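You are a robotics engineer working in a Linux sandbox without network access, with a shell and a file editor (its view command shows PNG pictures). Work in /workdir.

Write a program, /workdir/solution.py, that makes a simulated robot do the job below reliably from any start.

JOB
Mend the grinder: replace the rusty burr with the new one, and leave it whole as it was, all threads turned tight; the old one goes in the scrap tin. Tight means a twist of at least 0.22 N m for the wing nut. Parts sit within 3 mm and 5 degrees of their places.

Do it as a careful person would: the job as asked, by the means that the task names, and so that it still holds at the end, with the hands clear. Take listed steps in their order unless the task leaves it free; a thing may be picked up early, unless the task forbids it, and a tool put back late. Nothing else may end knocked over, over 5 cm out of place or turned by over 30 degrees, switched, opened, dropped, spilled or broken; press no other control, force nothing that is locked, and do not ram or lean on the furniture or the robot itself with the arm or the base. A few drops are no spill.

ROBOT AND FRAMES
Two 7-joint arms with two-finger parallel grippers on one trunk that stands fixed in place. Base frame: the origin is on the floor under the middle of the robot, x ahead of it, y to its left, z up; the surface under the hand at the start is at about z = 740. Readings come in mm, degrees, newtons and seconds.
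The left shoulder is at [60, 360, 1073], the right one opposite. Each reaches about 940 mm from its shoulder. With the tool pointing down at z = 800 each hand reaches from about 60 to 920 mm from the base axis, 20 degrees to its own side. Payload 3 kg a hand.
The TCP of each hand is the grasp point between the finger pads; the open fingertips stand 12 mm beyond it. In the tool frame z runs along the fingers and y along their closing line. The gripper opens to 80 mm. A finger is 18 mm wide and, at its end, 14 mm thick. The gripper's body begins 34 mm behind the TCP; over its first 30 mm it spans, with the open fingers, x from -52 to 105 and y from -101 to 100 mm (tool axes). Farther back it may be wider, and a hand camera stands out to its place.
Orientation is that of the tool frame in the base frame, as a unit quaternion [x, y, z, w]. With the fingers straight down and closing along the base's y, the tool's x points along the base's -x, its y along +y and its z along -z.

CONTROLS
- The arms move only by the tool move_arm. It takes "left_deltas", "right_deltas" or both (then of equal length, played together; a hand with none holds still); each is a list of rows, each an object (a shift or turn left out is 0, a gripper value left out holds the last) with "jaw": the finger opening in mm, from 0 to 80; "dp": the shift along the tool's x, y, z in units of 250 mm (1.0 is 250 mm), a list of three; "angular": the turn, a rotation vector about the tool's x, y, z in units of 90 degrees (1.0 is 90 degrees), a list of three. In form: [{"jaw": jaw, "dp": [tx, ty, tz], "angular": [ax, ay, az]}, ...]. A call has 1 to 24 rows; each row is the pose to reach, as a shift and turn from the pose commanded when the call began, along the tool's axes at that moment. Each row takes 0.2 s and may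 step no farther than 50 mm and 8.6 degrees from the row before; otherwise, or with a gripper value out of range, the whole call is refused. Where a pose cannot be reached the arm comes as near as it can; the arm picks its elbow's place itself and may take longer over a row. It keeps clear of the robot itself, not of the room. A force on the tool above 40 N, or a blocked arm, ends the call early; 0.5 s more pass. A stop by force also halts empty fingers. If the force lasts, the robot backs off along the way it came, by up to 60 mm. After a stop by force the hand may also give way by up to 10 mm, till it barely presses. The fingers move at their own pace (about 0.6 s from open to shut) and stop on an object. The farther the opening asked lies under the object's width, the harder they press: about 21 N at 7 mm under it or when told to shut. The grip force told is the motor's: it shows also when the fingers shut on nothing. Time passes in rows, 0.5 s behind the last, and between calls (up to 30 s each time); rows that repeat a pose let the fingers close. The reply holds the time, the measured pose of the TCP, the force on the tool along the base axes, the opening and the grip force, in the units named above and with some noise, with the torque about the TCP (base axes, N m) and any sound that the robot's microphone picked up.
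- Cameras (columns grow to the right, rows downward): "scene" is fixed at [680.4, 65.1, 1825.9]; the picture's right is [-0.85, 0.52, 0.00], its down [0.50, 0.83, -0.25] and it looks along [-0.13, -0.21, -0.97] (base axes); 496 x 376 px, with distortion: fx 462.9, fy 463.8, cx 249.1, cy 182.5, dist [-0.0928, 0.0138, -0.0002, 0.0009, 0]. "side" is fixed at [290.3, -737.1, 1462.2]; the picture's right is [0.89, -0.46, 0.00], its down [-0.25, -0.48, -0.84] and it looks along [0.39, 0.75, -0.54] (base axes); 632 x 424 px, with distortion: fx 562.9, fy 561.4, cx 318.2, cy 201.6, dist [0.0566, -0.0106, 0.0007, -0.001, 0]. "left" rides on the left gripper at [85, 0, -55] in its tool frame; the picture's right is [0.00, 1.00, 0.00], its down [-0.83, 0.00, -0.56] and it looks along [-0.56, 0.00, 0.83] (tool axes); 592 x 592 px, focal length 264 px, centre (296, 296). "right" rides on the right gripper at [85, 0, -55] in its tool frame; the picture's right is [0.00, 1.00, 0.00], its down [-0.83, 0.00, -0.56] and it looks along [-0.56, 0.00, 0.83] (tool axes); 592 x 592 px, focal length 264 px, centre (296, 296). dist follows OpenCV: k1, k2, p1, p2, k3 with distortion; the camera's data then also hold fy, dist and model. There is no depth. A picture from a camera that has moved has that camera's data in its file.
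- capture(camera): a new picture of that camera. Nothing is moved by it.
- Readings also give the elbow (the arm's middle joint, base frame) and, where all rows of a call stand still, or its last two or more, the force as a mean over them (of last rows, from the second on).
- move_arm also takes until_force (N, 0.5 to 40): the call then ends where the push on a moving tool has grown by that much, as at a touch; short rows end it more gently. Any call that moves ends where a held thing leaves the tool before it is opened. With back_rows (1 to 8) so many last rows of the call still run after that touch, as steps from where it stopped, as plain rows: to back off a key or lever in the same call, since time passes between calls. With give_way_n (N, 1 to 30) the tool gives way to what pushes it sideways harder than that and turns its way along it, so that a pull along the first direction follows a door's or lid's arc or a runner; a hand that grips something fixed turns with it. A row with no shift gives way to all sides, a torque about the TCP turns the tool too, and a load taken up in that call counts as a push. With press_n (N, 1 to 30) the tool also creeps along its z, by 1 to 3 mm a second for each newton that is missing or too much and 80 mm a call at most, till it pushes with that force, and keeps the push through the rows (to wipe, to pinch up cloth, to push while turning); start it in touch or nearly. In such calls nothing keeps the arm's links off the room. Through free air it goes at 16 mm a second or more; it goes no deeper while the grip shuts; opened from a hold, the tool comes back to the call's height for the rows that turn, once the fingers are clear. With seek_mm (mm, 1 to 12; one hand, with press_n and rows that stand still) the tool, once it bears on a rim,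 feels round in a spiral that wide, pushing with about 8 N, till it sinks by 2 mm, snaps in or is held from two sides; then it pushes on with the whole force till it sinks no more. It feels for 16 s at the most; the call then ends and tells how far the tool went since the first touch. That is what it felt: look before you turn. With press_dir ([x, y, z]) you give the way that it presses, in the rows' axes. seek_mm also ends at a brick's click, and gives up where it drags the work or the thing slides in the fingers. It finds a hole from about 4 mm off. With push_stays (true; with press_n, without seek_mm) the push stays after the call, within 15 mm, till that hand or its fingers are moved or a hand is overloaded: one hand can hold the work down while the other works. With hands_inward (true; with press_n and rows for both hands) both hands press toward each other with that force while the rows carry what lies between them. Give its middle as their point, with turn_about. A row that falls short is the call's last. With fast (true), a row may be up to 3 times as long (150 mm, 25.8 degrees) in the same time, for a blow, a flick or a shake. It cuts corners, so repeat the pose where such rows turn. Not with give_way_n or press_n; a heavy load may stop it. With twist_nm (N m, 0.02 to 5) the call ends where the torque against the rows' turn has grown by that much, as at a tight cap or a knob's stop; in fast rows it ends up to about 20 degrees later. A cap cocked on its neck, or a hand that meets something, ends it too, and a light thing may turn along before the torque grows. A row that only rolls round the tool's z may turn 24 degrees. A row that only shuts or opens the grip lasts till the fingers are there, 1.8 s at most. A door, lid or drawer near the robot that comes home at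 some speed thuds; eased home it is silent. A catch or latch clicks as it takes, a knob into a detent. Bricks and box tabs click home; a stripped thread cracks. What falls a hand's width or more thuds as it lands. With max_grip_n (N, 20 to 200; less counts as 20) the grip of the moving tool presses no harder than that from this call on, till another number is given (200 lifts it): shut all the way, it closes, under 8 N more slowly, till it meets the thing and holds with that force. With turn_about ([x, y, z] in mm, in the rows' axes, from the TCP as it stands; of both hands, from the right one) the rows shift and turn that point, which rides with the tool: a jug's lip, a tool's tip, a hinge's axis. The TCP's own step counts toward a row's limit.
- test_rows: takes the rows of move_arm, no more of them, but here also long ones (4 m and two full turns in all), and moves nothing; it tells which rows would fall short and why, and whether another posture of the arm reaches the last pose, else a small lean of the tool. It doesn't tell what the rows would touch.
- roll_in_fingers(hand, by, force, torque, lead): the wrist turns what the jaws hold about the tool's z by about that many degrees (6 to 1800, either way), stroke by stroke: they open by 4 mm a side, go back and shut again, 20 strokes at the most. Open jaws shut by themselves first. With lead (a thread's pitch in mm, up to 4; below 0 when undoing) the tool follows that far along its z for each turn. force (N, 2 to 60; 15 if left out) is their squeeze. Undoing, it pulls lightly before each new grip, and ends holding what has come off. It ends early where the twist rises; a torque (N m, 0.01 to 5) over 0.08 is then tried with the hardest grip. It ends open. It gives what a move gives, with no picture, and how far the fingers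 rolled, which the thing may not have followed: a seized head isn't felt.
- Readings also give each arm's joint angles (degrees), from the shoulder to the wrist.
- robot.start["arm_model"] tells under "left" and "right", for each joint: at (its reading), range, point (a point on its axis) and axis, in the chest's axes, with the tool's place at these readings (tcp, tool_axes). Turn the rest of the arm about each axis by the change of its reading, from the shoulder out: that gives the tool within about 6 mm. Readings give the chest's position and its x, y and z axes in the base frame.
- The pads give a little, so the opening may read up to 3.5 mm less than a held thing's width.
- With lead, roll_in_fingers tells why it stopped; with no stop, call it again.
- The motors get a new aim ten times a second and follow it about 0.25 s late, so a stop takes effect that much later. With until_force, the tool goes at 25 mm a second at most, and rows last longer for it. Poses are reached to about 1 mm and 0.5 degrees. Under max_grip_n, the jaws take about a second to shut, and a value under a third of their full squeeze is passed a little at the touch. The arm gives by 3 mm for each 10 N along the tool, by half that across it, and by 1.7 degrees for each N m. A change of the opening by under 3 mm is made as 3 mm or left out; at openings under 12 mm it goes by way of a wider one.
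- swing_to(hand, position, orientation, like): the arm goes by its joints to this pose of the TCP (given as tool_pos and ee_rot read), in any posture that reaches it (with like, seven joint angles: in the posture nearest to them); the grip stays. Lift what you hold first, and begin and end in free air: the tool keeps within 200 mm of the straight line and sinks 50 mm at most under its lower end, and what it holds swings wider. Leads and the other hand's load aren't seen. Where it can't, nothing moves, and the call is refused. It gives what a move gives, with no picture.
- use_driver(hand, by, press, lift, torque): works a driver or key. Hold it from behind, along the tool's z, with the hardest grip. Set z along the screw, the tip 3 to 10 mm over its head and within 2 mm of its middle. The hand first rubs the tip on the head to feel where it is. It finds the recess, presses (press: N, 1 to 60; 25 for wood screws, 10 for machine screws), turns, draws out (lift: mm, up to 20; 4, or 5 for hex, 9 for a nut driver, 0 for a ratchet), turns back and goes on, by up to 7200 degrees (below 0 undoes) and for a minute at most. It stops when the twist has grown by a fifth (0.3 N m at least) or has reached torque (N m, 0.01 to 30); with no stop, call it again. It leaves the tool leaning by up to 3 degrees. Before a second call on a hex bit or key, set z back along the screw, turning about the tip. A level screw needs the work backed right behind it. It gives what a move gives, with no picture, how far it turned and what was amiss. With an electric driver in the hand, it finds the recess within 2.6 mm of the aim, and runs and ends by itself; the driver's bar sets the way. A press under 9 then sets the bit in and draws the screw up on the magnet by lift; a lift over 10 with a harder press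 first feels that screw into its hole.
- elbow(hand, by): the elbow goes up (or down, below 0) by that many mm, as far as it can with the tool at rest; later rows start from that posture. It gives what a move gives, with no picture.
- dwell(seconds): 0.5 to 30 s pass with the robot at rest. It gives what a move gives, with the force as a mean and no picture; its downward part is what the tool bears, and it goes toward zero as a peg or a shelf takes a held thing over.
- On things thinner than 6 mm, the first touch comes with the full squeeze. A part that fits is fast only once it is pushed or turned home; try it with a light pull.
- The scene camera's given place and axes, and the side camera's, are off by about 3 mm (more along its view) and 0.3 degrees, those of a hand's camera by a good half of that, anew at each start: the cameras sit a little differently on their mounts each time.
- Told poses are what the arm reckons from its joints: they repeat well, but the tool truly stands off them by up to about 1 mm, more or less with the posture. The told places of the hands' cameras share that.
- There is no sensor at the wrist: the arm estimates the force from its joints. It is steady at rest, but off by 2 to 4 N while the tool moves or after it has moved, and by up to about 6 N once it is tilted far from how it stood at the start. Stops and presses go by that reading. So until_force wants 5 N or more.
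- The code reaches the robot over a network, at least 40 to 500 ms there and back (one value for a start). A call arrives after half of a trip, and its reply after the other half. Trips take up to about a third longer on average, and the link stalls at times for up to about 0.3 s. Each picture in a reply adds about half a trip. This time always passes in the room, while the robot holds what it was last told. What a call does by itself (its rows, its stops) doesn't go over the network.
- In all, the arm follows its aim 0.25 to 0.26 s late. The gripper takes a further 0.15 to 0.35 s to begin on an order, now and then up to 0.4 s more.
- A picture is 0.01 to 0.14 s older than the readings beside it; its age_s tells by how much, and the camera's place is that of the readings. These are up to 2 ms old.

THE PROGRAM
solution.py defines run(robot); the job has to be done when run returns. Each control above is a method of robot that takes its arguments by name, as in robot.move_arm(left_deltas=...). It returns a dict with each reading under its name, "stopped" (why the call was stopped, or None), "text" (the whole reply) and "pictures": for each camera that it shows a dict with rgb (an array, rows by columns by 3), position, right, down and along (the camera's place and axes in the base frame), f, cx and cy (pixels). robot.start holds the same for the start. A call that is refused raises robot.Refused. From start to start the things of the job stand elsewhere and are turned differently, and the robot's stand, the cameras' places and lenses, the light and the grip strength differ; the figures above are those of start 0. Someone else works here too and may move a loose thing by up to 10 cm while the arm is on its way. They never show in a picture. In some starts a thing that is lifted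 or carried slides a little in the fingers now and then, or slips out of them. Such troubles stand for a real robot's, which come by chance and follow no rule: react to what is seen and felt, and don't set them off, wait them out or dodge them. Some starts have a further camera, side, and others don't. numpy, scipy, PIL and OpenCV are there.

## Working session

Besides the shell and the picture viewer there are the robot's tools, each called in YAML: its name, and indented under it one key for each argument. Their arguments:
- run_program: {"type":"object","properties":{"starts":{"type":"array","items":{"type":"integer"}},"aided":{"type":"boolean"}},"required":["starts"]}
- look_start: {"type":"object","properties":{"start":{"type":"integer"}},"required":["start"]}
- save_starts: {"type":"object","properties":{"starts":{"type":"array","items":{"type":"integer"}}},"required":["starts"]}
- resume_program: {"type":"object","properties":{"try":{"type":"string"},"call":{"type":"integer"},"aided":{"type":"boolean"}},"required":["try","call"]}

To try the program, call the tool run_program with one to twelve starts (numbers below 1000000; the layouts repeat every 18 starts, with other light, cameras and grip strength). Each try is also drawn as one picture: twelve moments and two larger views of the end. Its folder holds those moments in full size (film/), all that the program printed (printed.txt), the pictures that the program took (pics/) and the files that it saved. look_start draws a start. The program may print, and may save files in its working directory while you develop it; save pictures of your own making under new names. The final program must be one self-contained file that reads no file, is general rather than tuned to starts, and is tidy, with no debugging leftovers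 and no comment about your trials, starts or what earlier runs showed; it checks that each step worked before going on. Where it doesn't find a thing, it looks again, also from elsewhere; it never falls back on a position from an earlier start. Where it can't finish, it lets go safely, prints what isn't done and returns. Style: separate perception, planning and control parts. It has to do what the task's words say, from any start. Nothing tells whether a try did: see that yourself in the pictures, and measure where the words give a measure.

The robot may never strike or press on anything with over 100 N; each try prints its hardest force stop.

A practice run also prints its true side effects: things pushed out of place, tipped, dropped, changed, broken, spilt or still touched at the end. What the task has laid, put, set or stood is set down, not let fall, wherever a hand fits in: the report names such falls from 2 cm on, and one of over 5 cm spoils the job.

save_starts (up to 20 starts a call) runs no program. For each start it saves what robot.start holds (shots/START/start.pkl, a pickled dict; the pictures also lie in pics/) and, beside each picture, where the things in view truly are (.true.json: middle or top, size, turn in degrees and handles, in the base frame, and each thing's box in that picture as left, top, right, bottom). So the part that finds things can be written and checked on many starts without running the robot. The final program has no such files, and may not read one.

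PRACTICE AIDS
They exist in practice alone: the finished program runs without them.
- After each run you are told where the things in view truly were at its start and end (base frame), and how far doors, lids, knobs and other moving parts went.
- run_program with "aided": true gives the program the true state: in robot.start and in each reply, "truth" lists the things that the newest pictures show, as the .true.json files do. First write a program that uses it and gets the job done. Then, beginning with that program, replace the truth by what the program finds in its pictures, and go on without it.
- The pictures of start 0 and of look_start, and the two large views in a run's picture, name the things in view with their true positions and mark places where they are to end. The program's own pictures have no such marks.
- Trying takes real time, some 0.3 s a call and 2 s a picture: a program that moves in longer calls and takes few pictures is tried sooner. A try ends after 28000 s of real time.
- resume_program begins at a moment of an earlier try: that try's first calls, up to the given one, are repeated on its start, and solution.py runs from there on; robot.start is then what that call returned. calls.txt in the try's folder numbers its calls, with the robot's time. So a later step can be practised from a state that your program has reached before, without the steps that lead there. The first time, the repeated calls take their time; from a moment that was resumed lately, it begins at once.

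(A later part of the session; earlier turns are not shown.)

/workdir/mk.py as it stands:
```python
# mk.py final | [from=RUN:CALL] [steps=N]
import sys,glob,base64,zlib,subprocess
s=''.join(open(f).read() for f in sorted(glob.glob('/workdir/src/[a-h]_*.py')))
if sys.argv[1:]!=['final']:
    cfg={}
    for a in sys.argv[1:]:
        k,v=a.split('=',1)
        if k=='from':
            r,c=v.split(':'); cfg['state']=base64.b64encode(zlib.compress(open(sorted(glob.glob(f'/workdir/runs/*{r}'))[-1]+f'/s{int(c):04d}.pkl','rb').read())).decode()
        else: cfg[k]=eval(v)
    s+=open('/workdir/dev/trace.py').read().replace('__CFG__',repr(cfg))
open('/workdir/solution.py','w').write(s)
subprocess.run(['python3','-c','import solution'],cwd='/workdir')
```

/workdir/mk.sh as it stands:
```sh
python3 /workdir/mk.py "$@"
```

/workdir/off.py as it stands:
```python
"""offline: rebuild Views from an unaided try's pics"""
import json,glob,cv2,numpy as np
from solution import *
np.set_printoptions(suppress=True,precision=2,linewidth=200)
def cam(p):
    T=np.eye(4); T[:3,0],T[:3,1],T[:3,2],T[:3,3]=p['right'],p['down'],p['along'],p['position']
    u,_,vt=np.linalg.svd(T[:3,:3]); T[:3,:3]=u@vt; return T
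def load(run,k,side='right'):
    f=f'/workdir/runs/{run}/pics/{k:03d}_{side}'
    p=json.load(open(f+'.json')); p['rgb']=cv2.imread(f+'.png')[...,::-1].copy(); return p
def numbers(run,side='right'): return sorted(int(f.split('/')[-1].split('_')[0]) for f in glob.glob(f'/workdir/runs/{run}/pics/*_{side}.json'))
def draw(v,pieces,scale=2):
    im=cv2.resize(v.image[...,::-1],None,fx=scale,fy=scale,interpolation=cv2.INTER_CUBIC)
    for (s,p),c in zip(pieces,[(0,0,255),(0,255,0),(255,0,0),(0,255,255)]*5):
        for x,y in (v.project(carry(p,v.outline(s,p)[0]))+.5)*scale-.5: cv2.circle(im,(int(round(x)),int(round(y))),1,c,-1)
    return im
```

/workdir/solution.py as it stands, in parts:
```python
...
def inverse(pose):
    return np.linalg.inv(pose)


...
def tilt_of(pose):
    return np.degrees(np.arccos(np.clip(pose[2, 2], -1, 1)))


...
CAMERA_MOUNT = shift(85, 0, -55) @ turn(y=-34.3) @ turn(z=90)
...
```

```bash
cd /workdir; grep -v -E "LOOK|grinder_views" runs/050_start145/log.txt | sed 's/  */ /g;s/J[-0-9,]* //' | cut -c1-170
```

```text
c7 1469s FOLLOW crank True 0.68 [ 720.4 -189.6 892.8] y-93.0 t0.0 err [-0.3 0.7 1.3] tyaw -93 ttilt 1
c8 1475s straighten_crank.travel r [ 717.2 -257.4 963. ] y87 l0 e [0.3 0.1 0.2] gap 49.9 F [ 2.3 -1.4 0.5] Tz 0.04 
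c9 1477s straighten_crank r [ 717.2 -257.5 958.1] y87 l0 e [0.3 0. 0.3] gap 49.9 F [ 1.8 -0.1 -2. ] Tz 0.0 
c10 1479s straighten_crank r [ 717.3 -257.9 927.6] y87 l0 e [ 0.4 -0.4 -0.2] gap 49.9 F [ 1.6 0.2 -0.3] Tz -0.02 {'until_force': 8} 
c11 1481s straighten_crank.shut r [ 717.3 -257.9 927.7] y87 l0 e [ 0.4 -0.4 -0.1] gap 22.3 F [ 1.6 0.1 -0.3] Tz -0.02 
c12 1483s straighten_crank r [ 713.2 -257.3 928. ] y84 l0 e [ 0.8 -0.1 0.2] gap 22.3 F [ 4.5 -0.8 -0.3] Tz 0.06 
c13 1485s straighten_crank r [ 713.2 -257.2 928.1] y83 l0 e [ 0.8 -0. 0.3] gap 50.2 F [ 1.5 -0.1 -0.6] Tz -0.06 
c14 1488s straighten_crank r [ 713.1 -257.3 963.2] y83 l0 e [ 0.7 -0.1 0.4] gap 50.2 F [ 1.1 0.8 -1. ] Tz -0.15 {'until_force': 15} 
c23 1509s FOLLOW crank True 0.67 [ 720.2 -189.7 893. ] y-94.5 t0.0 err [0.7 0.6 1.5] tyaw -95 ttilt 1
c23 1509s DISTURBED -4.701460607623574
c23 1509s STEP screw
c30 1531s FOLLOW crank True 0.68 [ 720.1 -189.5 892.9] y-94.4 t0.0 err [0.6 0.9 1.4] tyaw -95 ttilt 1
c31 1538s screw_on.straighten_crank.travel r [ 715.5 -257.2 963.3] y86 l0 e [0.6 0.1 0.4] gap 49.9 F [ 2.5 -0.2 1.1] Tz -0.17 
c32 1539s screw_on.straighten_crank r [ 714.8 -257.5 957.8] y86 l0 e [-0.1 -0.2 -0.1] gap 49.9 F [ 2.5 -0.8 -0.7] Tz -0.04 
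c33 1542s screw_on.straighten_crank r [ 714.8 -257.8 928.1] y86 l0 e [-0.1 -0.5 0.2] gap 49.9 F [ 0.1 -0.7 -1.1] Tz 0.01 {'until_force': 8} 
c34 1544s screw_on.straighten_crank.shut r [ 714.9 -257.9 928.2] y86 l0 e [ 0. -0.6 0.3] gap 22.3 F [ 0.5 -0.7 -1.1] Tz -0.02 
c35 1545s screw_on.straighten_crank r [ 720.4 -257.7 928.2] y90 l0 e [-0. -0.2 0.3] gap 22.3 F [ 1. -1.6 2.6] Tz -0.21 
c36 1548s screw_on.straighten_crank r [ 720.4 -257.7 928.2] y90 l0 e [-0. -0.2 0.3] gap 50.2 F [ 1.1 -0.7 -0.6] Tz -0.07 
c37 1550s screw_on.straighten_crank r [ 720.6 -257.3 963. ] y90 l0 e [0.2 0.2 0.1] gap 50.2 F [1.6 0. 0.6] Tz -0.13 {'until_force': 15} 
c38 1552s screw_on.tighten_nut.travel r [ 720.4 -257.2 976.2] y90 l0 e [-0. 0.3 -0.3] gap 50.2 F [ 0.2 -0.8 0.6] Tz -0.03 
c39 1557s screw_on.tighten_nut.travel r [ 719.7 -189.1 967.7] y197 l0 e [0. 0.6 0.2] gap 32.2 F [1.7 0.5 1.3] Tz -0.06 
c40 1559s screw_on.tighten_nut r [ 720. -190.2 967.8] y197 l0 e [0.3 0. 0.3] gap 32.2 F [3. 1. 0.8] Tz -0.15 
c41 1560s screw_on.tighten_nut r [ 719.8 -189.3 967.8] y197 l0 e [0.4 0.4 0.3] gap 32.2 F [ 1.9 0.5 -0.1] Tz -0.09 
c42 1563s screw_on.tighten_nut r [ 720.2 -189.6 937.1] y197 l0 e [ 0.8 0.1 -0.4] gap 32.2 F [ 1.6 0. -0.4] Tz 0.02 {'until_force': 8} 
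c43 1567s STOP screw_on.tighten_nut [719.7, -189.7, 938.0] stopped in row 15 (right hand): the torque grew by the amount asked; the commanded pose is now the measured one
c43 1567s screw_on.tighten_nut r [ 719.7 -189.7 938. ] y144 l0 e [ 0.3 -0. 0.5] gap 31.3 F [ 2. -1.1 -0.1] Tz 0.44 {'twist_nm': 0.4} row 15 the torque grew by the amount 
c44 1569s screw_on.tighten_nut r [ 719.7 -189.7 938. ] y143 l0 e [0. 0. 0.] gap 31.0 F [ 0.4 -0.5 0.4] Tz 0.85 
c45 1570s screw_on.tighten_nut r [ 719.7 -189.7 937.9] y140 l0 e [ 0. 0. -0.1] gap 31.0 F [ 1.6 -1.5 -0.2] Tz 1.03 
c46 1572s screw_on.tighten_nut r [ 719.6 -190. 937.6] y158 l0 e [-0.1 -0.3 -0.4] gap 32.2 F [ 0.9 -1.1 -0.6] Tz -0.11 
c47 1575s screw_on.tighten_nut r [ 719.4 -190. 972.9] y158 l0 e [-0.3 -0.3 -0.1] gap 32.2 F [ 1.2 -0.2 -0.7] Tz -0.12 {'until_force': 15} 
c56 1600s ONSPINDLE wing nut True [ 720.2 -189.7 913.5] y-167.9 t0.2 err [0.2 0.3 0.4] tyaw 12 ttilt 0
c56 1600s FOLLOW crank True 0.62 [ 720.5 -189.6 893. ] y-90.8 t0.0 err [0. 0.6 1.5] tyaw -91 ttilt 1
c56 1600s STEP check
c65 1630s FOLLOW bell True 0.77 [ 720.1 -189.6 800.8] y89.8 t0.0 err [0.1 0.4 0.8] tyaw -95 ttilt 0
c65 1630s FOLLOW crank True 0.61 [ 720.4 -189.6 893.1] y-90.8 t0.0 err [-0. 0.6 1.6] tyaw -91 ttilt 1
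c65 1630s FOLLOW bush True 0.7 [ 720.8 -189.5 905.8] y90.3 t0.0 err [-0.2 0.6 0.8] tyaw -88 ttilt 0
c65 1630s FOLLOW wing nut True 0.68 [ 720.1 -189.7 913.5] y-168.0 t0.0 err [0.1 0.3 0.4] tyaw 12 ttilt 0
c65 1630s STEP set down what is held
c65 1630s STEP let go
c65 1630s STEP withdraw
c67 1643s rest.travel r [ 615.2 -593.1 1082.2] y-1 l0 e [-4.8 0.7 -0.8] gap 80.0 F [ 1.8 -0.1 -0.5] Tz -0.01 
```

```bash
cd /workdir; cp -r src src_bak6; sh mk.sh final; awk 'length>120' solution.py | wc -l; python3 -m pyflakes solution.py 2>&1 | head; grep -c _CFG solution.py; cp solution.py solution_051.py; diff solution_048.py solution.py
```

```text
0
python3.13: No module named pyflakes
0
627a628,632
>     @property
>     def crank_turn(self):
>         """How far anticlockwise the crank stands from where it was found."""
>         return wrap(yaw_of(self.crank.pose) - yaw_of(self.axis))
> 
630,632c635
<         if part.pose is None:
<             return False
<         if part is self.crank and abs(wrap(yaw_of(part.pose) - yaw_of(self.axis))) > 4.5:
---
>         if part.pose is None or part is self.crank and abs(self.crank_turn) > 4.5:
960a964
> KNOB_GRIP = Grip(pointing((68, 0, 35)), 24, 50)
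1828a1833,1850
>     def straighten_crank(self):
>         """Turn the crank back by its knob, if the work on the parts above it has turned it."""
>         world, hand, crank = self.world, self.hand, self.world.crank
>         world.follow(crank, self.grinder_views(60))
>         tools = [crank.pose @ KNOB_GRIP.tool @ turn(z=yaw) for yaw in (0, 180)]
>         tool = self.plan.stance(hand.arm, tools, KNOB_GRIP.opening, world.beside(crank.pose), 40, 5)
>         if abs(world.crank_turn) < 1.5 or tool is None:
>             return
>         self.travel(shift(z=35) @ tool, KNOB_GRIP.opening)
>         hand.settle(shift(z=30) @ tool, 0.5)
>         if hand.feel(-30, 8) < 3:
>             self.shut(KNOB_GRIP)
>             hand.held = inverse(tool) @ crank.pose
>             hand.turn_held(-world.crank_turn)
>             crank.pose = hand.tool @ hand.held
>             hand.set_jaw(KNOB_GRIP.opening)
>         hand.feel(35, 15)
> 
1867a1890
>         self.straighten_crank()
1870c1893,1894
<         self.threaded = world.on_spindle(nut, self.grinder_views())
---
>         views = self.grinder_views()
>         self.threaded = world.on_spindle(nut, views)
1872a1897,1898
>         if world.follow(world.crank, views) and abs(world.crank_turn) > 3:
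>             raise Retry('the crank has turned along with the nut')
```

run_program:
  starts: [163,164,165,166,167,168,169,170,171,172,173,174]

```text
start 163: the program ran to its end; ended at 1308 s after 516 calls; force stops 0; side effects: none; picture: runs/051_start163/film.png
truly, at the start (base frame, mm): burr middle [673.0, -58.0, 746.0], turned -116.0 degrees; grinder runner middle [720.0, -190.0, 861.0], turned -90.0 degrees; grinder bell middle [720.0, -190.0, 841.0], turned -90.0 degrees; grinder crank middle [720.0, -223.0, 916.0], turned -90.0 degrees; brass bush middle [720.0, -190.0, 909.0], turned -90.0 degrees; wing nut middle [720.0, -190.0, 924.0], turned -90.0 degrees; scrap tin top [660.0, 108.0, 744.0], turned -93.0 degrees
truly, at the end (base frame, mm): burr middle [720.0, -190.0, 811.0], turned -166.0 degrees; grinder runner middle [720.0, -189.0, 861.0], turned -90.0 degrees; grinder bell middle [720.0, -190.0, 841.0], turned -81.0 degrees; grinder crank middle [720.0, -222.0, 916.0], turned -91.0 degrees; brass bush middle [721.0, -190.0, 909.0], turned -91.0 degrees; wing nut middle [720.0, -190.0, 924.0], turned 14.0 degrees; rusty burr middle [661.0, 107.0, 750.0], turned -32.0 degrees; scrap tin top [661.0, 108.0, 744.0], turned -93.0 degrees; folded teal t-shirt middle [572.0, 705.0, 771.0], turned -89.0 degrees; folded teal t-shirt middle [575.0, 709.0, 750.0], turned -91.0 degrees
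Done: the new burr is fitted, the nut is tight and the rusty burr is in the tin.

start 164: the program ran to its end; ended at 1272 s after 511 calls; force stops 0; side effects: none; picture: runs/051_start164/film.png
truly, at the start (base frame, mm): burr middle [587.0, -51.0, 746.0], turned 151.0 degrees; grinder runner middle [670.0, -140.0, 861.0], turned -90.0 degrees; grinder bell middle [670.0, -140.0, 841.0], turned -90.0 degrees; grinder crank middle [670.0, -173.0, 916.0], turned -90.0 degrees; brass bush middle [670.0, -140.0, 909.0], turned -90.0 degrees; wing nut middle [670.0, -140.0, 924.0], turned -90.0 degrees; scrap tin top [721.0, 159.0, 744.0], turned -111.0 degrees
truly, at the end (base frame, mm): burr middle [670.0, -140.0, 811.0], turned 120.0 degrees; grinder runner middle [670.0, -139.0, 861.0], turned -91.0 degrees; grinder bell middle [670.0, -141.0, 841.0], turned -89.0 degrees; grinder crank middle [669.0, -172.0, 916.0], turned -91.0 degrees; brass bush middle [671.0, -140.0, 909.0], turned -91.0 degrees; wing nut middle [670.0, -140.0, 924.0], turned 19.0 degrees; rusty burr middle [723.0, 160.0, 750.0], turned -50.0 degrees; scrap tin top [721.0, 159.0, 744.0], turned -111.0 degrees
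Done: the new burr is fitted, the nut is tight and the rusty burr is in the tin.
withdraw: the hand was held up on its way

start 165: the program ran to its end; ended at 1185 s after 519 calls; force stops 0; side effects: none; picture: runs/051_start165/film.png
truly, at the start (base frame, mm): burr middle [660.0, -1.0, 746.0], turned 137.0 degrees; grinder runner middle [670.0, -140.0, 861.0], turned -90.0 degrees; grinder bell middle [670.0, -140.0, 841.0], turned -90.0 degrees; grinder crank middle [670.0, -173.0, 916.0], turned -90.0 degrees; brass bush middle [670.0, -140.0, 909.0], turned -90.0 degrees; wing nut middle [670.0, -140.0, 924.0], turned -90.0 degrees; scrap tin top [669.0, 149.0, 744.0], turned -56.0 degrees; scrap tin middle [669.0, 149.0, 752.0], turned -56.0 degrees
truly, at the end (base frame, mm): burr middle [670.0, -139.0, 811.0], turned 137.0 degrees; grinder runner middle [670.0, -139.0, 861.0], turned -90.0 degrees; grinder bell middle [671.0, -140.0, 841.0], turned -86.0 degrees; grinder crank middle [670.0, -172.0, 916.0], turned -91.0 degrees; brass bush middle [671.0, -139.0, 909.0], turned -92.0 degrees; wing nut middle [670.0, -140.0, 924.0], turned 20.0 degrees; rusty burr middle [668.0, 150.0, 750.0], turned -56.0 degrees; scrap tin top [669.0, 149.0, 744.0], turned -56.0 degrees; folded teal t-shirt middle [522.0, 755.0, 771.0], turned -89.0 degrees; folded teal t-shirt middle [525.0, 760.0, 750.0], turned -91.0 degrees
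Done: the new burr is fitted, the nut is tight and the rusty burr is in the tin.

start 166: the program ran to its end; ended at 1320 s after 517 calls; force stops 0; side effects: none; picture: runs/051_start166/film.png
truly, at the start (base frame, mm): burr middle [696.0, -278.0, 746.0], turned 20.0 degrees; grinder runner middle [720.0, -90.0, 861.0], turned -90.0 degrees; grinder bell middle [720.0, -90.0, 841.0], turned -90.0 degrees; grinder crank middle [720.0, -123.0, 916.0], turned -90.0 degrees; brass bush middle [720.0, -90.0, 909.0], turned -90.0 degrees; wing nut middle [720.0, -90.0, 924.0], turned -90.0 degrees; scrap tin top [600.0, 115.0, 744.0], turned 24.0 degrees; scrap tin middle [600.0, 115.0, 752.0], turned 24.0 degrees
truly, at the end (base frame, mm): burr middle [720.0, -89.0, 811.0], turned -11.0 degrees; grinder runner middle [721.0, -89.0, 861.0], turned -90.0 degrees; grinder bell middle [720.0, -89.0, 841.0], turned -97.0 degrees; grinder crank middle [720.0, -122.0, 916.0], turned -91.0 degrees; brass bush middle [721.0, -89.0, 909.0], turned -93.0 degrees; wing nut middle [720.0, -90.0, 924.0], turned 21.0 degrees; rusty burr middle [599.0, 117.0, 750.0], turned -37.0 degrees; scrap tin top [600.0, 115.0, 744.0], turned 24.0 degrees; folded teal t-shirt middle [572.0, 805.0, 771.0], turned -89.0 degrees; folded teal t-shirt middle [575.0, 810.0, 750.0], turned -91.0 degrees
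Done: the new burr is fitted, the nut is tight and the rusty burr is in the tin.

start 167: the program ran to its end; ended at 1214 s after 522 calls; force stops 0; side effects: none; picture: runs/051_start167/film.png
truly, at the start (base frame, mm): burr middle [787.0, -152.0, 746.0], turned 124.0 degrees; grinder runner middle [670.0, -140.0, 861.0], turned -90.0 degrees; grinder bell middle [670.0, -140.0, 841.0], turned -90.0 degrees; grinder crank middle [670.0, -173.0, 916.0], turned -90.0 degrees; brass bush middle [670.0, -140.0, 909.0], turned -90.0 degrees; wing nut middle [670.0, -140.0, 924.0], turned -90.0 degrees; scrap tin top [746.0, 172.0, 744.0], turned -128.0 degrees; scrap tin middle [746.0, 172.0, 752.0], turned -128.0 degrees
truly, at the end (base frame, mm): burr middle [670.0, -139.0, 811.0], turned 109.0 degrees; grinder runner middle [670.0, -139.0, 861.0], turned -90.0 degrees; grinder bell middle [670.0, -141.0, 841.0], turned -88.0 degrees; grinder crank middle [670.0, -172.0, 916.0], turned -91.0 degrees; brass bush middle [671.0, -140.0, 909.0], turned -92.0 degrees; wing nut middle [670.0, -140.0, 924.0], turned -32.0 degrees; rusty burr middle [747.0, 172.0, 750.0], turned -8.0 degrees; scrap tin top [746.0, 172.0, 744.0], turned -128.0 degrees; folded teal t-shirt middle [522.0, 755.0, 771.0], turned -89.0 degrees; folded teal t-shirt middle [525.0, 759.0, 750.0], turned -91.0 degrees
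screw the wing nut tight: the wing nut slipped
Done: the new burr is fitted, the nut is tight and the rusty burr is in the tin.

start 168: the program ran to its end; ended at 1203 s after 515 calls; force stops 0; side effects: none; picture: runs/051_start168/film.png
truly, at the start (base frame, mm): burr middle [532.0, -215.0, 746.0], turned 25.0 degrees; grinder runner middle [670.0, -190.0, 861.0], turned -90.0 degrees; grinder bell middle [670.0, -190.0, 841.0], turned -90.0 degrees; grinder crank middle [670.0, -223.0, 916.0], turned -90.0 degrees; brass bush middle [670.0, -190.0, 909.0], turned -90.0 degrees; wing nut middle [670.0, -190.0, 924.0], turned -90.0 degrees; scrap tin top [776.0, 107.0, 744.0], turned -89.0 degrees
truly, at the end (base frame, mm): burr middle [670.0, -190.0, 811.0], turned 41.0 degrees; grinder runner middle [670.0, -189.0, 861.0], turned -90.0 degrees; grinder bell middle [671.0, -190.0, 841.0], turned -95.0 degrees; grinder crank middle [670.0, -222.0, 916.0], turned -91.0 degrees; brass bush middle [671.0, -189.0, 909.0], turned -89.0 degrees; wing nut middle [670.0, -190.0, 924.0], turned 19.0 degrees; rusty burr middle [775.0, 105.0, 750.0], turned -59.0 degrees; scrap tin top [776.0, 107.0, 744.0], turned -89.0 degrees; folded teal t-shirt middle [522.0, 705.0, 771.0], turned -89.0 degrees; folded teal t-shirt middle [525.0, 710.0, 750.0], turned -91.0 degrees
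Done: the new burr is fitted, the nut is tight and the rusty burr is in the tin.

start 169: the program ran to its end; ended at 1277 s after 547 calls; force stops 0; side effects: none; picture: runs/051_start169/film.png
truly, at the start (base frame, mm): burr middle [567.0, -90.0, 746.0], turned 137.0 degrees; grinder runner middle [720.0, -190.0, 861.0], turned -90.0 degrees; grinder bell middle [720.0, -190.0, 841.0], turned -90.0 degrees; grinder crank middle [720.0, -223.0, 916.0], turned -90.0 degrees; brass bush middle [720.0, -190.0, 909.0], turned -90.0 degrees; wing nut middle [720.0, -190.0, 924.0], turned -90.0 degrees; scrap tin top [677.0, 141.0, 744.0], turned -94.0 degrees; scrap tin middle [677.0, 141.0, 752.0], turned -94.0 degrees
truly, at the end (base frame, mm): burr middle [720.0, -190.0, 811.0], turned 55.0 degrees; grinder runner middle [720.0, -190.0, 861.0], turned -90.0 degrees; grinder bell middle [721.0, -190.0, 841.0], turned -91.0 degrees; grinder crank middle [720.0, -223.0, 916.0], turned -90.0 degrees; brass bush middle [721.0, -190.0, 909.0], turned -89.0 degrees; wing nut middle [720.0, -190.0, 924.0], turned 21.0 degrees; rusty burr middle [677.0, 145.0, 750.0], turned 11.0 degrees; scrap tin top [677.0, 141.0, 744.0], turned -94.0 degrees; folded teal t-shirt middle [572.0, 705.0, 771.0], turned -89.0 degrees; folded teal t-shirt middle [575.0, 709.0, 750.0], turned -91.0 degrees
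fit the new burr: the new burr slipped
fit the new burr: the new burr is not where it was
Done: the new burr is fitted, the nut is tight and the rusty burr is in the tin.

start 170: the program ran to its end; ended at 1307 s after 530 calls; force stops 0; side effects: none; picture: runs/051_start170/film.png
truly, at the start (base frame, mm): burr middle [626.0, -137.0, 746.0], turned 144.0 degrees; grinder runner middle [720.0, 10.0, 861.0], turned -90.0 degrees; grinder bell middle [720.0, 10.0, 841.0], turned -90.0 degrees; grinder crank middle [720.0, -23.0, 916.0], turned -90.0 degrees; brass bush middle [720.0, 10.0, 909.0], turned -90.0 degrees; wing nut middle [720.0, 10.0, 924.0], turned -90.0 degrees; scrap tin top [661.0, 217.0, 744.0], turned -109.0 degrees; scrap tin middle [661.0, 217.0, 752.0], turned -109.0 degrees
truly, at the end (base frame, mm): burr middle [720.0, 10.0, 811.0], turned 99.0 degrees; grinder runner middle [721.0, 10.0, 861.0], turned -90.0 degrees; grinder bell middle [721.0, 10.0, 841.0], turned -86.0 degrees; grinder crank middle [721.0, -22.0, 916.0], turned -90.0 degrees; brass bush middle [721.0, 11.0, 909.0], turned -91.0 degrees; wing nut middle [720.0, 10.0, 924.0], turned 33.0 degrees; rusty burr middle [662.0, 218.0, 750.0], turned -4.0 degrees; scrap tin top [661.0, 217.0, 744.0], turned -109.0 degrees; folded teal t-shirt middle [572.0, 905.0, 771.0], turned -89.0 degrees
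Done: the new burr is fitted, the nut is tight and the rusty burr is in the tin.

start 171: the program ran to its end; ended at 1528 s after 636 calls; force stops 1, the hardest at 40 N; side effects: none; picture: runs/051_start171/film.png
truly, at the start (base frame, mm): burr middle [748.0, 0.0, 746.0], turned -33.0 degrees; grinder runner middle [770.0, -140.0, 861.0], turned -90.0 degrees; grinder bell middle [770.0, -140.0, 841.0], turned -90.0 degrees; grinder crank middle [770.0, -173.0, 916.0], turned -90.0 degrees; brass bush middle [770.0, -140.0, 909.0], turned -90.0 degrees; wing nut middle [770.0, -140.0, 924.0], turned -90.0 degrees; scrap tin top [759.0, 181.0, 744.0], turned -80.0 degrees
truly, at the end (base frame, mm): burr middle [771.0, -139.0, 811.0], turned -32.0 degrees; grinder runner middle [770.0, -139.0, 861.0], turned -91.0 degrees; grinder bell middle [770.0, -141.0, 841.0], turned 49.0 degrees; grinder crank middle [770.0, -172.0, 916.0], turned -91.0 degrees; brass bush middle [771.0, -139.0, 909.0], turned -92.0 degrees; wing nut middle [770.0, -140.0, 924.0], turned 11.0 degrees; rusty burr middle [763.0, 190.0, 750.0], turned -50.0 degrees; scrap tin top [764.0, 186.0, 744.0], turned -79.0 degrees; folded teal t-shirt middle [622.0, 755.0, 771.0], turned -89.0 degrees; folded teal t-shirt middle [625.0, 760.0, 750.0], turned -91.0 degrees
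take off the bell: the bell slipped
take off the bell: the bell slipped
fit the crank: the crank slipped
screw the wing nut tight: the wing nut slipped
Done: the new burr is fitted, the nut is tight and the rusty burr is in the tin.

start 172: the program ran to its end; ended at 1239 s after 532 calls; force stops 0; side effects: none; picture: runs/051_start172/film.png
truly, at the start (base frame, mm): burr middle [806.0, -142.0, 746.0], turned -36.0 degrees; grinder runner middle [720.0, -190.0, 861.0], turned -90.0 degrees; grinder bell middle [720.0, -190.0, 841.0], turned -90.0 degrees; grinder crank middle [720.0, -223.0, 916.0], turned -90.0 degrees; brass bush middle [720.0, -190.0, 909.0], turned -90.0 degrees; wing nut middle [720.0, -190.0, 924.0], turned -90.0 degrees; scrap tin top [755.0, 93.0, 744.0], turned -80.0 degrees
truly, at the end (base frame, mm): burr middle [720.0, -189.0, 811.0], turned 161.0 degrees; grinder runner middle [720.0, -189.0, 861.0], turned -90.0 degrees; grinder bell middle [721.0, -190.0, 841.0], turned -99.0 degrees; grinder crank middle [720.0, -222.0, 916.0], turned -91.0 degrees; brass bush middle [721.0, -190.0, 909.0], turned -91.0 degrees; wing nut middle [720.0, -190.0, 924.0], turned 17.0 degrees; rusty burr middle [755.0, 94.0, 750.0], turned -50.0 degrees; scrap tin top [755.0, 93.0, 744.0], turned -80.0 degrees; folded teal t-shirt middle [572.0, 705.0, 771.0], turned -89.0 degrees; folded teal t-shirt middle [575.0, 709.0, 750.0], turned -91.0 degrees
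Done: the new burr is fitted, the nut is tight and the rusty burr is in the tin.
withdraw: the hand was held up on its way

start 173: the program ran to its end; ended at 1230 s after 577 calls; force stops 0; side effects: none; picture: runs/051_start173/film.png
truly, at the start (base frame, mm): burr middle [611.0, -137.0, 746.0], turned -69.0 degrees; grinder runner middle [820.0, -140.0, 861.0], turned -90.0 degrees; grinder bell middle [820.0, -140.0, 841.0], turned -90.0 degrees; grinder crank middle [820.0, -173.0, 916.0], turned -90.0 degrees; brass bush middle [820.0, -140.0, 909.0], turned -90.0 degrees; wing nut middle [820.0, -140.0, 924.0], turned -90.0 degrees; scrap tin top [756.0, -2.0, 744.0], turned -169.0 degrees
truly, at the end (base frame, mm): burr middle [821.0, -139.0, 811.0], turned -89.0 degrees; grinder runner middle [820.0, -140.0, 861.0], turned 180.0 degrees; grinder bell middle [820.0, -140.0, 841.0], turned -82.0 degrees; grinder crank middle [820.0, -174.0, 915.0], turned -90.0 degrees; brass bush middle [820.0, -139.0, 910.0], turned 161.0 degrees; wing nut middle [631.0, -260.0, 751.0], turned -69.0 degrees; rusty burr middle [755.0, 0.0, 750.0], turned -64.0 degrees; scrap tin top [756.0, -2.0, 744.0], turned -169.0 degrees; folded teal t-shirt middle [672.0, 756.0, 771.0], turned -89.0 degrees; folded teal t-shirt middle [675.0, 760.0, 750.0], turned -91.0 degrees
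take off the bush: the bush slipped
fit the runner: the runner slipped
screw the wing nut tight: the wing nut slipped
screw the wing nut tight: the wing nut slipped
screw the wing nut tight: the hand was held up on its way
screw the wing nut tight: the hand was held up on its way
screw the wing nut tight: the hand was held up on its way
screw the wing nut tight: the hand was held up on its way
screw the wing nut tight: the hand was held up on its way
screw the wing nut tight: the hand was held up on its way
screw the wing nut tight: the hand was held up on its way
screw the wing nut tight: the hand was held up on its way
Stopped: could not screw the wing nut tight. Not done: screw the wing nut tight; check the work.

start 174: the program ran to its end; ended at 1403 s after 543 calls; force stops 0; side effects: none; picture: runs/051_start174/film.png
truly, at the start (base frame, mm): burr middle [607.0, -71.0, 746.0], turned 165.0 degrees; grinder runner middle [670.0, -190.0, 861.0], turned -90.0 degrees; grinder bell middle [670.0, -190.0, 841.0], turned -90.0 degrees; grinder crank middle [670.0, -223.0, 916.0], turned -90.0 degrees; brass bush middle [670.0, -190.0, 909.0], turned -90.0 degrees; wing nut middle [670.0, -190.0, 924.0], turned -90.0 degrees; scrap tin top [775.0, 82.0, 744.0], turned -65.0 degrees; scrap tin middle [775.0, 82.0, 752.0], turned -65.0 degrees
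truly, at the end (base frame, mm): burr middle [670.0, -189.0, 811.0], turned 165.0 degrees; grinder runner middle [669.0, -190.0, 861.0], turned -90.0 degrees; grinder bell middle [669.0, -191.0, 841.0], turned -84.0 degrees; grinder crank middle [669.0, -223.0, 916.0], turned -90.0 degrees; brass bush middle [671.0, -190.0, 909.0], turned -49.0 degrees; wing nut middle [670.0, -190.0, 924.0], turned 18.0 degrees; rusty burr middle [777.0, 80.0, 750.0], turned -64.0 degrees; scrap tin top [775.0, 82.0, 744.0], turned -65.0 degrees; folded teal t-shirt middle [522.0, 705.0, 771.0], turned -89.0 degrees; folded teal t-shirt middle [525.0, 709.0, 750.0], turned -91.0 degrees
fit the bush: the bush is not where it was
Done: the new burr is fitted, the nut is tight and the rusty burr is in the tin.
```

```bash
cd /workdir; cmp solution.py solution_051.py && echo same; sed -n '470,577p' runs/051_start173/calls.txt | tr '\n' ';'; echo; ls runs/051_start173/film; python3 - <<'EOF'
from off import *
run='051_start173'
for k in numbers(run)[-32:]:
    p=load(run,k); T=cam(p); tool=T@inverse(CAMERA_MOUNT)
    print(k,tool[:3,3].round(),'yaw %.0f'%np.degrees(np.arctan2(-tool[0,1],tool[1,1])),'lean %.0f'%(180-tilt_of(tool)), p.get('time'))
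EOF
```

```text
same
470 994.8 s move_arm;471 996.0 s move_arm;472 997.9 s move_arm;473 1001.7 s move_arm;474 1004.7 s move_arm;475 1008.7 s move_arm;476 1010.3 s dwell;477 1015.4 s move_arm;478 1015.4 s capture;479 1024.3 s move_arm;480 1024.4 s capture;481 1027.7 s move_arm;482 1027.7 s capture;483 1035.3 s move_arm;484 1035.4 s capture;485 1037.2 s move_arm;486 1037.2 s capture;487 1040.2 s move_arm;488 1044.3 s move_arm;489 1045.5 s move_arm;490 1047.1 s move_arm;491 1050.9 s move_arm;492 1053.7 s move_arm;493 1055.4 s move_arm;494 1057.0 s dwell;495 1059.6 s move_arm;496 1059.7 s capture;497 1070.5 s move_arm;498 1070.6 s capture;499 1073.9 s move_arm;500 1073.9 s capture;501 1081.9 s move_arm;502 1085.0 s move_arm;503 1085.1 s capture;504 1087.3 s move_arm;505 1087.4 s capture;506 1090.8 s move_arm;507 1095.2 s move_arm;508 1096.3 s move_arm;509 1097.5 s move_arm;510 1098.7 s move_arm;511 1099.8 s move_arm;512 1101.4 s move_arm;513 1105.2 s move_arm;514 1107.8 s move_arm;515 1112.2 s move_arm;516 1112.2 s capture;517 1113.9 s move_arm;518 1114.0 s capture;519 1116.6 s move_arm;520 1118.2 s dwell;521 1119.4 s move_arm;522 1120.7 s move_arm;523 1120.8 s capture;524 1123.8 s move_arm;525 1123.9 s capture;526 1126.6 s move_arm;527 1128.1 s dwell;528 1129.5 s move_arm;529 1129.5 s capture;530 1132.6 s move_arm;531 1132.6 s capture;532 1136.8 s move_arm;533 1138.4 s dwell;534 1139.8 s move_arm;535 1139.9 s capture;536 1142.9 s move_arm;537 1142.9 s capture;538 1147.6 s move_arm;539 1149.3 s dwell;540 1150.6 s move_arm;541 1152.7 s move_arm;542 1152.7 s capture;543 1155.7 s move_arm;544 1155.8 s capture;545 1158.6 s move_arm;546 1160.2 s dwell;547 1161.6 s move_arm;548 1162.9 s move_arm;549 1163.0 s capture;550 1166.0 s move_arm;551 1166.1 s capture;552 1169.4 s move_arm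;553 1170.9 s dwell;554 1172.9 s move_arm;555 1174.3 s move_arm;556 1174.3 s capture;557 1177.3 s move_arm;558 1177.4 s capture;559 1180.0 s move_arm;560 1181.5 s dwell;561 1182.9 s move_arm;562 1183.0 s capture;563 1186.0 s move_arm;564 1186.0 s capture;565 1190.7 s move_arm;566 1192.3 s dwell;567 1194.3 s move_arm;568 1210.6 s move_arm;569 1210.6 s capture;570 1213.2 s move_arm;571 1214.4 s move_arm;572 1218.0 s move_arm;573 1219.5 s move_arm;574 1222.0 s move_arm;575 1222.0 s capture;576 1224.8 s move_arm;577 1230.2 s move_arm;
00_0s.png
01_56s.png
02_96s.png
03_143s.png
04_210s.png
05_295s.png
06_415s.png
07_583s.png
08_800s.png
09_938s.png
10_1095s.png
11_1230s.png
503 [ 820. -141.  945.] yaw 0 lean 1 None
512 [ 820. -140.  954.] yaw 0 lean 1 None
515 [ 631. -263.  832.] yaw 60 lean 0 None
517 [ 632. -264.  792.] yaw 61 lean 0 None
530 [ 644. -213.  981.] yaw 15 lean 0 None
532 [ 670. -211.  870.] yaw 14 lean 0 None
534 [ 697. -240.  871.] yaw 74 lean 0 None
536 [ 708. -202.  824.] yaw 36 lean 0 None
538 [ 708. -202.  784.] yaw 36 lean 0 None
549 [ 670. -202.  981.] yaw 15 lean 0 None
551 [ 688. -191.  871.] yaw 15 lean 0 None
553 [ 706. -257.  871.] yaw 75 lean 0 None
556 [ 726. -181.  827.] yaw 59 lean 25 None
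558 [ 725. -182.  787.] yaw 59 lean 25 None
570 [ 803. -139.  951.] yaw 121 lean 25 None
572 [ 760. -165.  951.] yaw 121 lean 25 None
577 [ 802. -140.  951.] yaw 121 lean 23 None
579 [ 760. -166.  951.] yaw 121 lean 23 None
583 [ 801. -142.  950.] yaw 121 lean 23 None
585 [ 758. -167.  951.] yaw 121 lean 23 None
589 [ 801. -141.  951.] yaw 121 lean 23 None
591 [ 759. -167.  952.] yaw 121 lean 23 None
596 [ 802. -141.  950.] yaw 121 lean 23 None
599 [ 760. -166.  951.] yaw 121 lean 23 None
604 [ 802. -140.  950.] yaw 121 lean 23 None
606 [ 759. -166.  951.] yaw 121 lean 23 None
611 [ 801. -140.  950.] yaw 121 lean 24 None
613 [ 759. -166.  951.] yaw 121 lean 24 None
617 [ 802. -141.  951.] yaw 121 lean 23 None
619 [ 760. -166.  952.] yaw 121 lean 23 None
624 [ 630. -262.  787.] yaw 105 lean 23 None
631 [ 630. -261.  791.] yaw 105 lean 23 None
```

View /workdir/runs/051_start173/film.png

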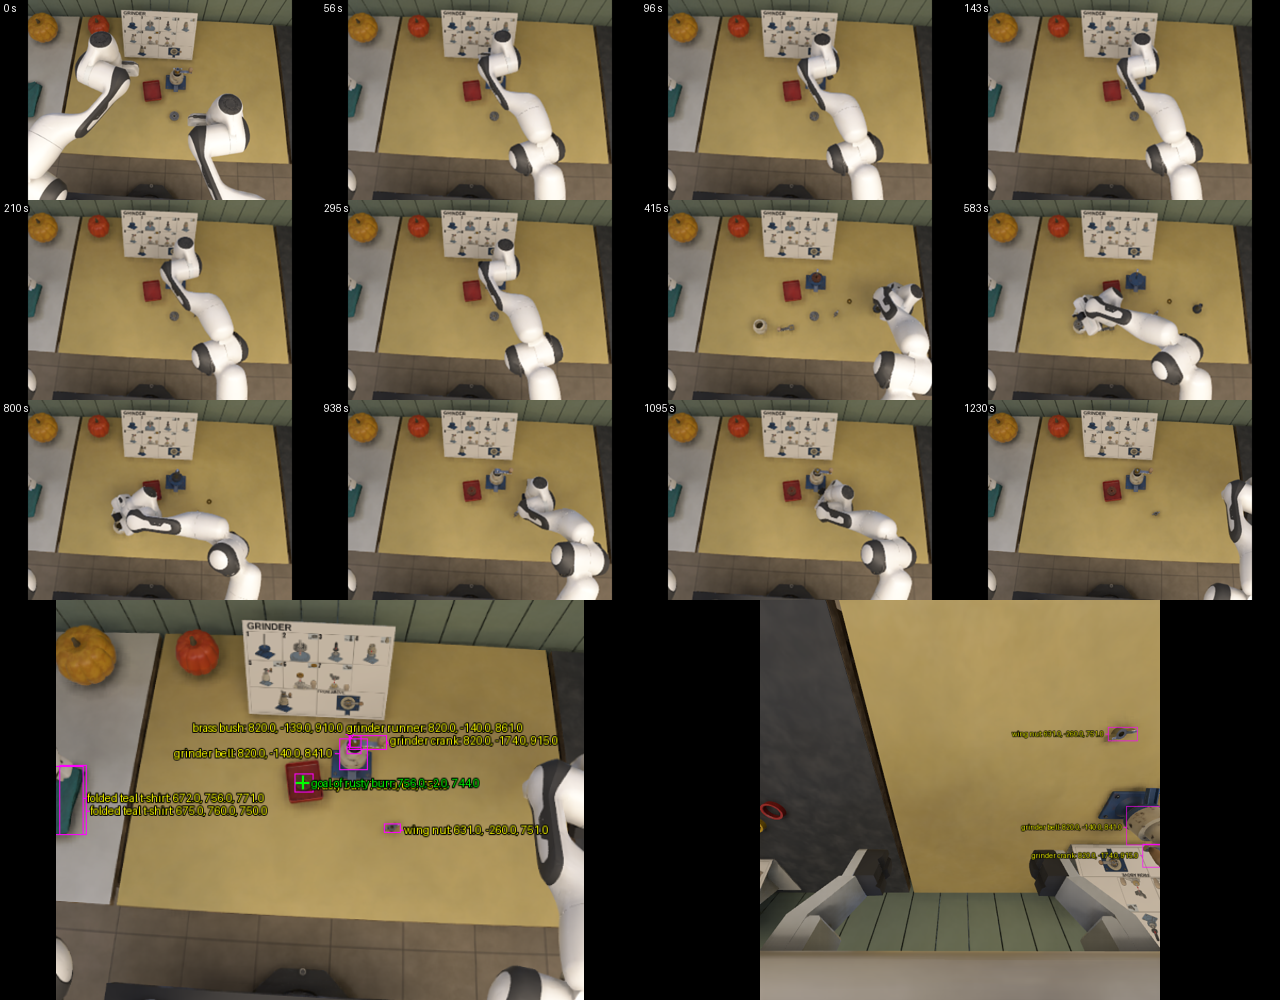

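```bash
cd /workdir; echo "held nut rotation (deg), dev runs:"; grep -h "HELD wing nut" runs/0[234]*_start*/log.txt | python3 -c "
import sys,re,numpy as np
v=[]
for l in sys.stdin:
    b=re.findall(r'\[([^\]]*)\]',l)
    v.append(np.linalg.norm([float(x) for x in b[2].split()]))
v=np.array(v); print(len(v),np.percentile(v,[50,90,95,98,100]).round(1), np.sort(v)[-25:].round())"
python3 - <<'EOF'
from off import *
run='051_start171'
out=[]
for k in numbers(run)[10:48]:
    p=load(run,k); T=cam(p); tool=T@inverse(CAMERA_MOUNT)
    out.append('%d %s y%.0f l%.0f'%(k,tool[:3,3].round().astype(int),np.degrees(np.arctan2(-tool[0,1],tool[1,1])),180-tilt_of(tool)))
print('; '.join(out))
EOF
grep -n -E "dwell|swing" runs/051_start171/calls.txt | tr '\n' ';'; sed -n '125,190p' runs/051_start171/calls.txt | sed 's/move_arm/m/;s/capture/C/;s/ s / /' | tr '\n' ';'
```

```text
held nut rotation (deg), dev runs:
318 [0.8 1.6 4.4 5.7 9.9] [ 2.  2.  2.  2.  2.  3.  3.  3.  4.  5.  5.  5.  5.  5.  5.  6.  6.  6.
  6.  6.  6.  7. 10. 10. 10.]
101 [ 770 -141  948] y90 l0; 114 [ 570 -241  784] y60 l0; 121 [ 570 -242  789] y60 l3; 126 [ 770 -141  936] y-90 l0; 146 [566 -89 784] y120 l0; 154 [566 -89 788] y120 l4; 158 [ 770 -140  903] y75 l45; 174 [500  87 980] y45 l0; 176 [509 111 871] y46 l0; 179 [547 102 870] y106 l0; 182 [689 128 871] y38 l0; 184 [731  74 870] y98 l0; 186 [581  73 980] y115 l0; 189 [584 105 871] y41 l0; 191 [621  92 870] y101 l0; 195 [613 131 884] y107 l45; 197 [612 130 843] y104 l45; 207 [559  83 981] y42 l0; 209 [712  56 871] y33 l0; 211 [747  38 871] y93 l0; 249 [ 769 -141  938] y90 l0; 263 [ 730 -501  862] y30 l0; 269 [ 729 -501  865] y30 l0; 272 [ 770 -145  849] y90 l56; 290 [551 128 866] y115 l56; 299 [552 128 873] y119 l56; 327 [748  -1 825] y60 l0; 329 [748  -1 784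] y60 l0; 339 [549 132 866] y89 l0; 347 [550 133 871] y89 l0; 350 [552 130 907] y119 l56; 352 [552 130 867] y119 l56; 364 [ 795 -144  953] y91 l56; 366 [ 745 -145  952] y91 l56; 368 [ 771 -144  948] y90 l56; 379 [ 772 -144  857] y90 l56; 382 [ 730 -501  900] y31 l0; 384 [ 730 -501  859] y31 l0
140:140 327.2 s dwell;168:168 433.1 s dwell;406:406 934.4 s dwell;472:472 1090.6 s dwell;474:474 1094.2 s dwell;493:493 1128.0 s dwell;125 290.9 C;126 294.2 m;127 298.6 m;128 298.6 C;129 300.0 m;130 301.2 m;131 305.5 m;132 306.7 m;133 307.9 m;134 309.9 m;135 311.1 m;136 316.5 m;137 318.1 m;138 319.8 m;139 325.6 m;140 327.2 dwell;141 332.2 m;142 332.5 C;143 341.8 m;144 341.8 C;145 345.1 m;146 345.2 C;147 363.3 m;148 363.4 C;149 366.7 m;150 366.8 C;151 382.1 m;152 382.1 C;153 394.6 m;154 394.7 C;155 398.0 m;156 398.1 C;157 412.8 m;158 415.6 m;159 415.7 C;160 417.3 m;161 417.4 C;162 419.0 m;163 423.4 m;164 424.6 m;165 426.1 m;166 429.9 m;167 431.5 m;168 433.1 dwell;169 437.7 m;170 437.9 C;171 445.8 m;172 445.9 C;173 449.1 m;174 449.2 C;175 466.3 m;176 471.7 m;177 472.4 m;178 473.6 m;179 473.7 C;180 479.5 m;181 482.7 m;182 482.8 C;183 484.6 m;184 484.7 C;185 487.1 m;186 488.2 m;187 492.6 m;188 493.8 m;189 495.0 m;190 496.1 m;
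```

```bash
cd /workdir; cat > solution.py <<'EOF'
def run(robot):
    s = robot.start
    print([l for l in s['text'].split('\n') if 'stop' in l or 'sound' in l or 'thud' in l], s['time'], s['right_tool_pos'], s['left_tool_pos'], s['right_finger_gap'], s['left_finger_gap'])
EOF
```

```text
(no output)
```

resume_program:
  try: "051_start171"
  call: 177

```text
start 171: the program ran to its end; ended at 472 s after 0 calls; force stops 0; side effects: none; picture: runs/052_start171/film.png
truly, at the start (base frame, mm): burr middle [748.0, 0.0, 746.0], turned -33.0 degrees; grinder runner middle [770.0, -140.0, 861.0], turned -90.0 degrees; grinder bell middle [770.0, -140.0, 841.0], turned -90.0 degrees; grinder crank middle [770.0, -173.0, 916.0], turned -90.0 degrees; brass bush middle [770.0, -140.0, 909.0], turned -90.0 degrees; wing nut middle [770.0, -140.0, 924.0], turned -90.0 degrees; scrap tin top [759.0, 181.0, 744.0], turned -80.0 degrees
truly, at the end (base frame, mm): burr middle [748.0, 0.0, 746.0], turned -32.0 degrees; grinder runner middle [770.0, -140.0, 861.0], turned -90.0 degrees; grinder bell middle [745.0, 77.0, 776.0], turned -177.0 degrees; grinder crank middle [550.0, -60.0, 764.0], turned 120.0 degrees; brass bush middle [569.0, -241.0, 744.0], turned -121.0 degrees; wing nut middle [669.0, -341.0, 751.0], turned 135.0 degrees; rusty burr middle [770.0, -140.0, 811.0], turned -90.0 degrees; scrap tin top [764.0, 185.0, 744.0], turned -79.0 degrees; folded teal t-shirt middle [622.0, 755.0, 771.0], turned -89.0 degrees; folded teal t-shirt middle [625.0, 760.0, 750.0], turned -91.0 degrees
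[] 472.4 [619.8, -593.7, 1083.5] [620.1, 593.5, 1083.3] 80.0 80.0
```

resume_program:
  try: "051_start171"
  call: 473

```text
start 171: the program ran to its end; ended at 1092 s after 0 calls; force stops 1, the hardest at 40 N; side effects: none; picture: runs/053_start171/film.png
truly, at the start (base frame, mm): burr middle [748.0, 0.0, 746.0], turned -33.0 degrees; grinder runner middle [770.0, -140.0, 861.0], turned -90.0 degrees; grinder bell middle [770.0, -140.0, 841.0], turned -90.0 degrees; grinder crank middle [770.0, -173.0, 916.0], turned -90.0 degrees; brass bush middle [770.0, -140.0, 909.0], turned -90.0 degrees; wing nut middle [770.0, -140.0, 924.0], turned -90.0 degrees; scrap tin top [759.0, 181.0, 744.0], turned -80.0 degrees
truly, at the end (base frame, mm): burr middle [771.0, -140.0, 811.0], turned -39.0 degrees; grinder runner middle [770.0, -139.0, 861.0], turned -93.0 degrees; grinder bell middle [549.0, 133.0, 781.0], turned 88.0 degrees; grinder crank middle [550.0, -60.0, 764.0], turned 120.0 degrees; brass bush middle [569.0, -241.0, 744.0], turned -121.0 degrees; wing nut middle [669.0, -341.0, 751.0], turned 135.0 degrees; rusty burr middle [763.0, 191.0, 750.0], turned -50.0 degrees; scrap tin top [764.0, 186.0, 744.0], turned -79.0 degrees; grinder leaflet middle [981.0, -245.0, 873.0], turned -83.0 degrees; folded teal t-shirt middle [622.0, 755.0, 771.0], turned -89.0 degrees; folded teal t-shirt middle [625.0, 760.0, 750.0], turned -91.0 degrees; scrap tin middle [764.0, 186.0, 752.0], turned -79.0 degrees
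['stops so far: 1, the hardest at 40 N'] 1092.2 [768.1, -139.4, 1030.1] [619.3, 592.6, 1083.5] 45.4 80.0
```

```bash
cd /workdir; sed -n '176,476p' runs/051_start171/calls.txt | awk '{t=$2; d=t-p; p=t; n=($4=="capture")?"C":($4=="dwell"?"DWELL":($4=="move_arm"?"":$4)); if(n=="C") printf "C "; else printf "%s:%.1f%s ",$1,d,n}'; echo; python3 - <<'EOF'
from off import *
run='051_start171'
out=[]
ks=sorted([(k,'right') for k in numbers(run)]+[(k,'left') for k in numbers(run,'left')])
caps=[int(l.split()[0]) for l in open(f'runs/{run}/calls.txt') if 'capture' in l]
ks=[k for k in ks if k[0]>0]
print(len(ks),len(caps))
for (k,s),c in zip(ks,caps):
    if not 170<c<500: continue
    p=load(run,k,s); T=cam(p); tool=T@inverse(CAMERA_MOUNT)
    out.append('c%d%s %s l%.0f'%(c,s[0],tool[:3,3].round().astype(int),180-tilt_of(tool)))
print('; '.join(out))
EOF
```

```text
176:471.7 177:0.7 178:1.2 C 180:5.8 181:3.2 C 183:1.8 C 185:2.4 186:1.1 187:4.4 188:1.2 189:1.2 190:1.1 191:1.6 192:3.8 193:2.2 194:5.4 195:5.6 196:1.0 C 198:1.6 199:1.2 200:3.5 201:1.4 202:1.2 203:2.3 C 205:1.5 206:5.4 207:1.3 208:4.5 C 210:1.6 211:1.1 212:4.5 213:1.1 214:1.2 215:1.5 216:1.2 217:5.4 218:0.9 219:1.7 220:5.4 221:1.7 C 223:1.5 224:3.7 225:1.5 226:2.4 C 228:16.0 229:5.4 C 231:1.2 232:1.2 233:1.2 234:1.2 235:4.3 236:1.2 237:1.2 238:1.1 239:1.2 240:1.6 241:1.1 242:5.4 243:1.6 244:2.5 245:5.4 246:0.8 C 248:1.9 249:1.1 250:1.2 251:1.1 252:3.5 253:1.7 254:2.4 C 256:2.4 257:5.3 258:2.2 259:4.4 C 261:1.5 C 263:1.3 264:1.2 265:3.4 266:1.1 267:1.3 268:1.6 269:3.7 270:4.4 C 272:3.6 273:1.1 274:4.1 275:1.5 276:2.4 C 278:5.0 279:4.4 280:5.6 281:1.1 C 283:1.3 C 285:1.4 286:1.2 287:4.3 288:1.2 289:1.6 290:3.8 291:2.3 292:3.4 C 294:1.6 295:1.2 296:1.2 297:1.1 298:3.5 299:1.5 300:2.4 C 302:2.0 303:4.0 C 305:1.3 C 307:1.4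 308:4.4 309:1.2 310:1.1 311:1.2 312:1.2 313:1.5 314:3.8 315:2.1 316:5.0 C 318:1.4 C 320:2.0 C 322:1.5 323:1.1 324:1.2 325:1.1 326:3.0 327:5.2 328:3.2 329:1.5 330:2.4 C 332:1.7 333:4.9 C 335:2.1 C 337:3.0 338:4.2 339:1.2 340:1.2 341:1.1 342:1.2 343:1.6 344:3.7 345:2.8 346:5.0 C 348:1.6 C 350:2.1 C 352:1.6 353:1.2 354:1.1 355:1.2 356:3.0 357:4.5 358:3.7 359:1.6 360:2.3 C 362:4.8 C 364:1.4 C 366:1.7 367:1.1 368:1.2 369:1.1 370:4.4 371:1.2 372:1.1 373:1.6 374:3.8 375:3.0 376:4.9 C 378:1.6 C 380:2.6 381:5.4 382:1.0 C 384:1.8 385:1.2 386:1.1 387:1.3 388:2.7 389:1.8 390:1.5 391:2.4 C 393:1.6 394:5.0 C 396:1.5 C 398:1.9 399:1.2 400:4.1 401:1.2 402:1.2 403:1.5 404:3.8 405:1.8 406:1.6DWELL 407:4.0 C 409:16.5 C 411:3.3 C 413:22.1 C 415:1.8 C 417:2.2 418:4.3 419:1.2 420:1.1 421:1.2 422:1.2 423:1.5 424:3.8 425:3.0 426:5.3 427:5.4 428:2.2 C 430:1.4 C 432:3.1 433:3.4 C 435:1.6 436:1.1 437:1.2 438:1.2 439:3.0 440:3.0 441:1.2 442:1.4 443:2.4 C 445:2.7 446:5.3 447:2.4 C 449:1.5 C 451:1.4 452:1.2 453:1.1 454:4.4 455:1.2 456:1.1 457:1.6 458:3.8 459:2.6 460:3.8 C 462:1.4 C 464:2.2 C 466:1.4 467:1.2 468:1.2 469:1.1 470:3.0 471:4.2 472:1.5DWELL 473:2.0 474:1.6DWELL 475:2.4 C 
104 104Traceback (most recent call last):
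  File "<stdin>", line 10, in <module>
NameError: name 'inverse' is not defined. Did you mean: 'reversed'?
```

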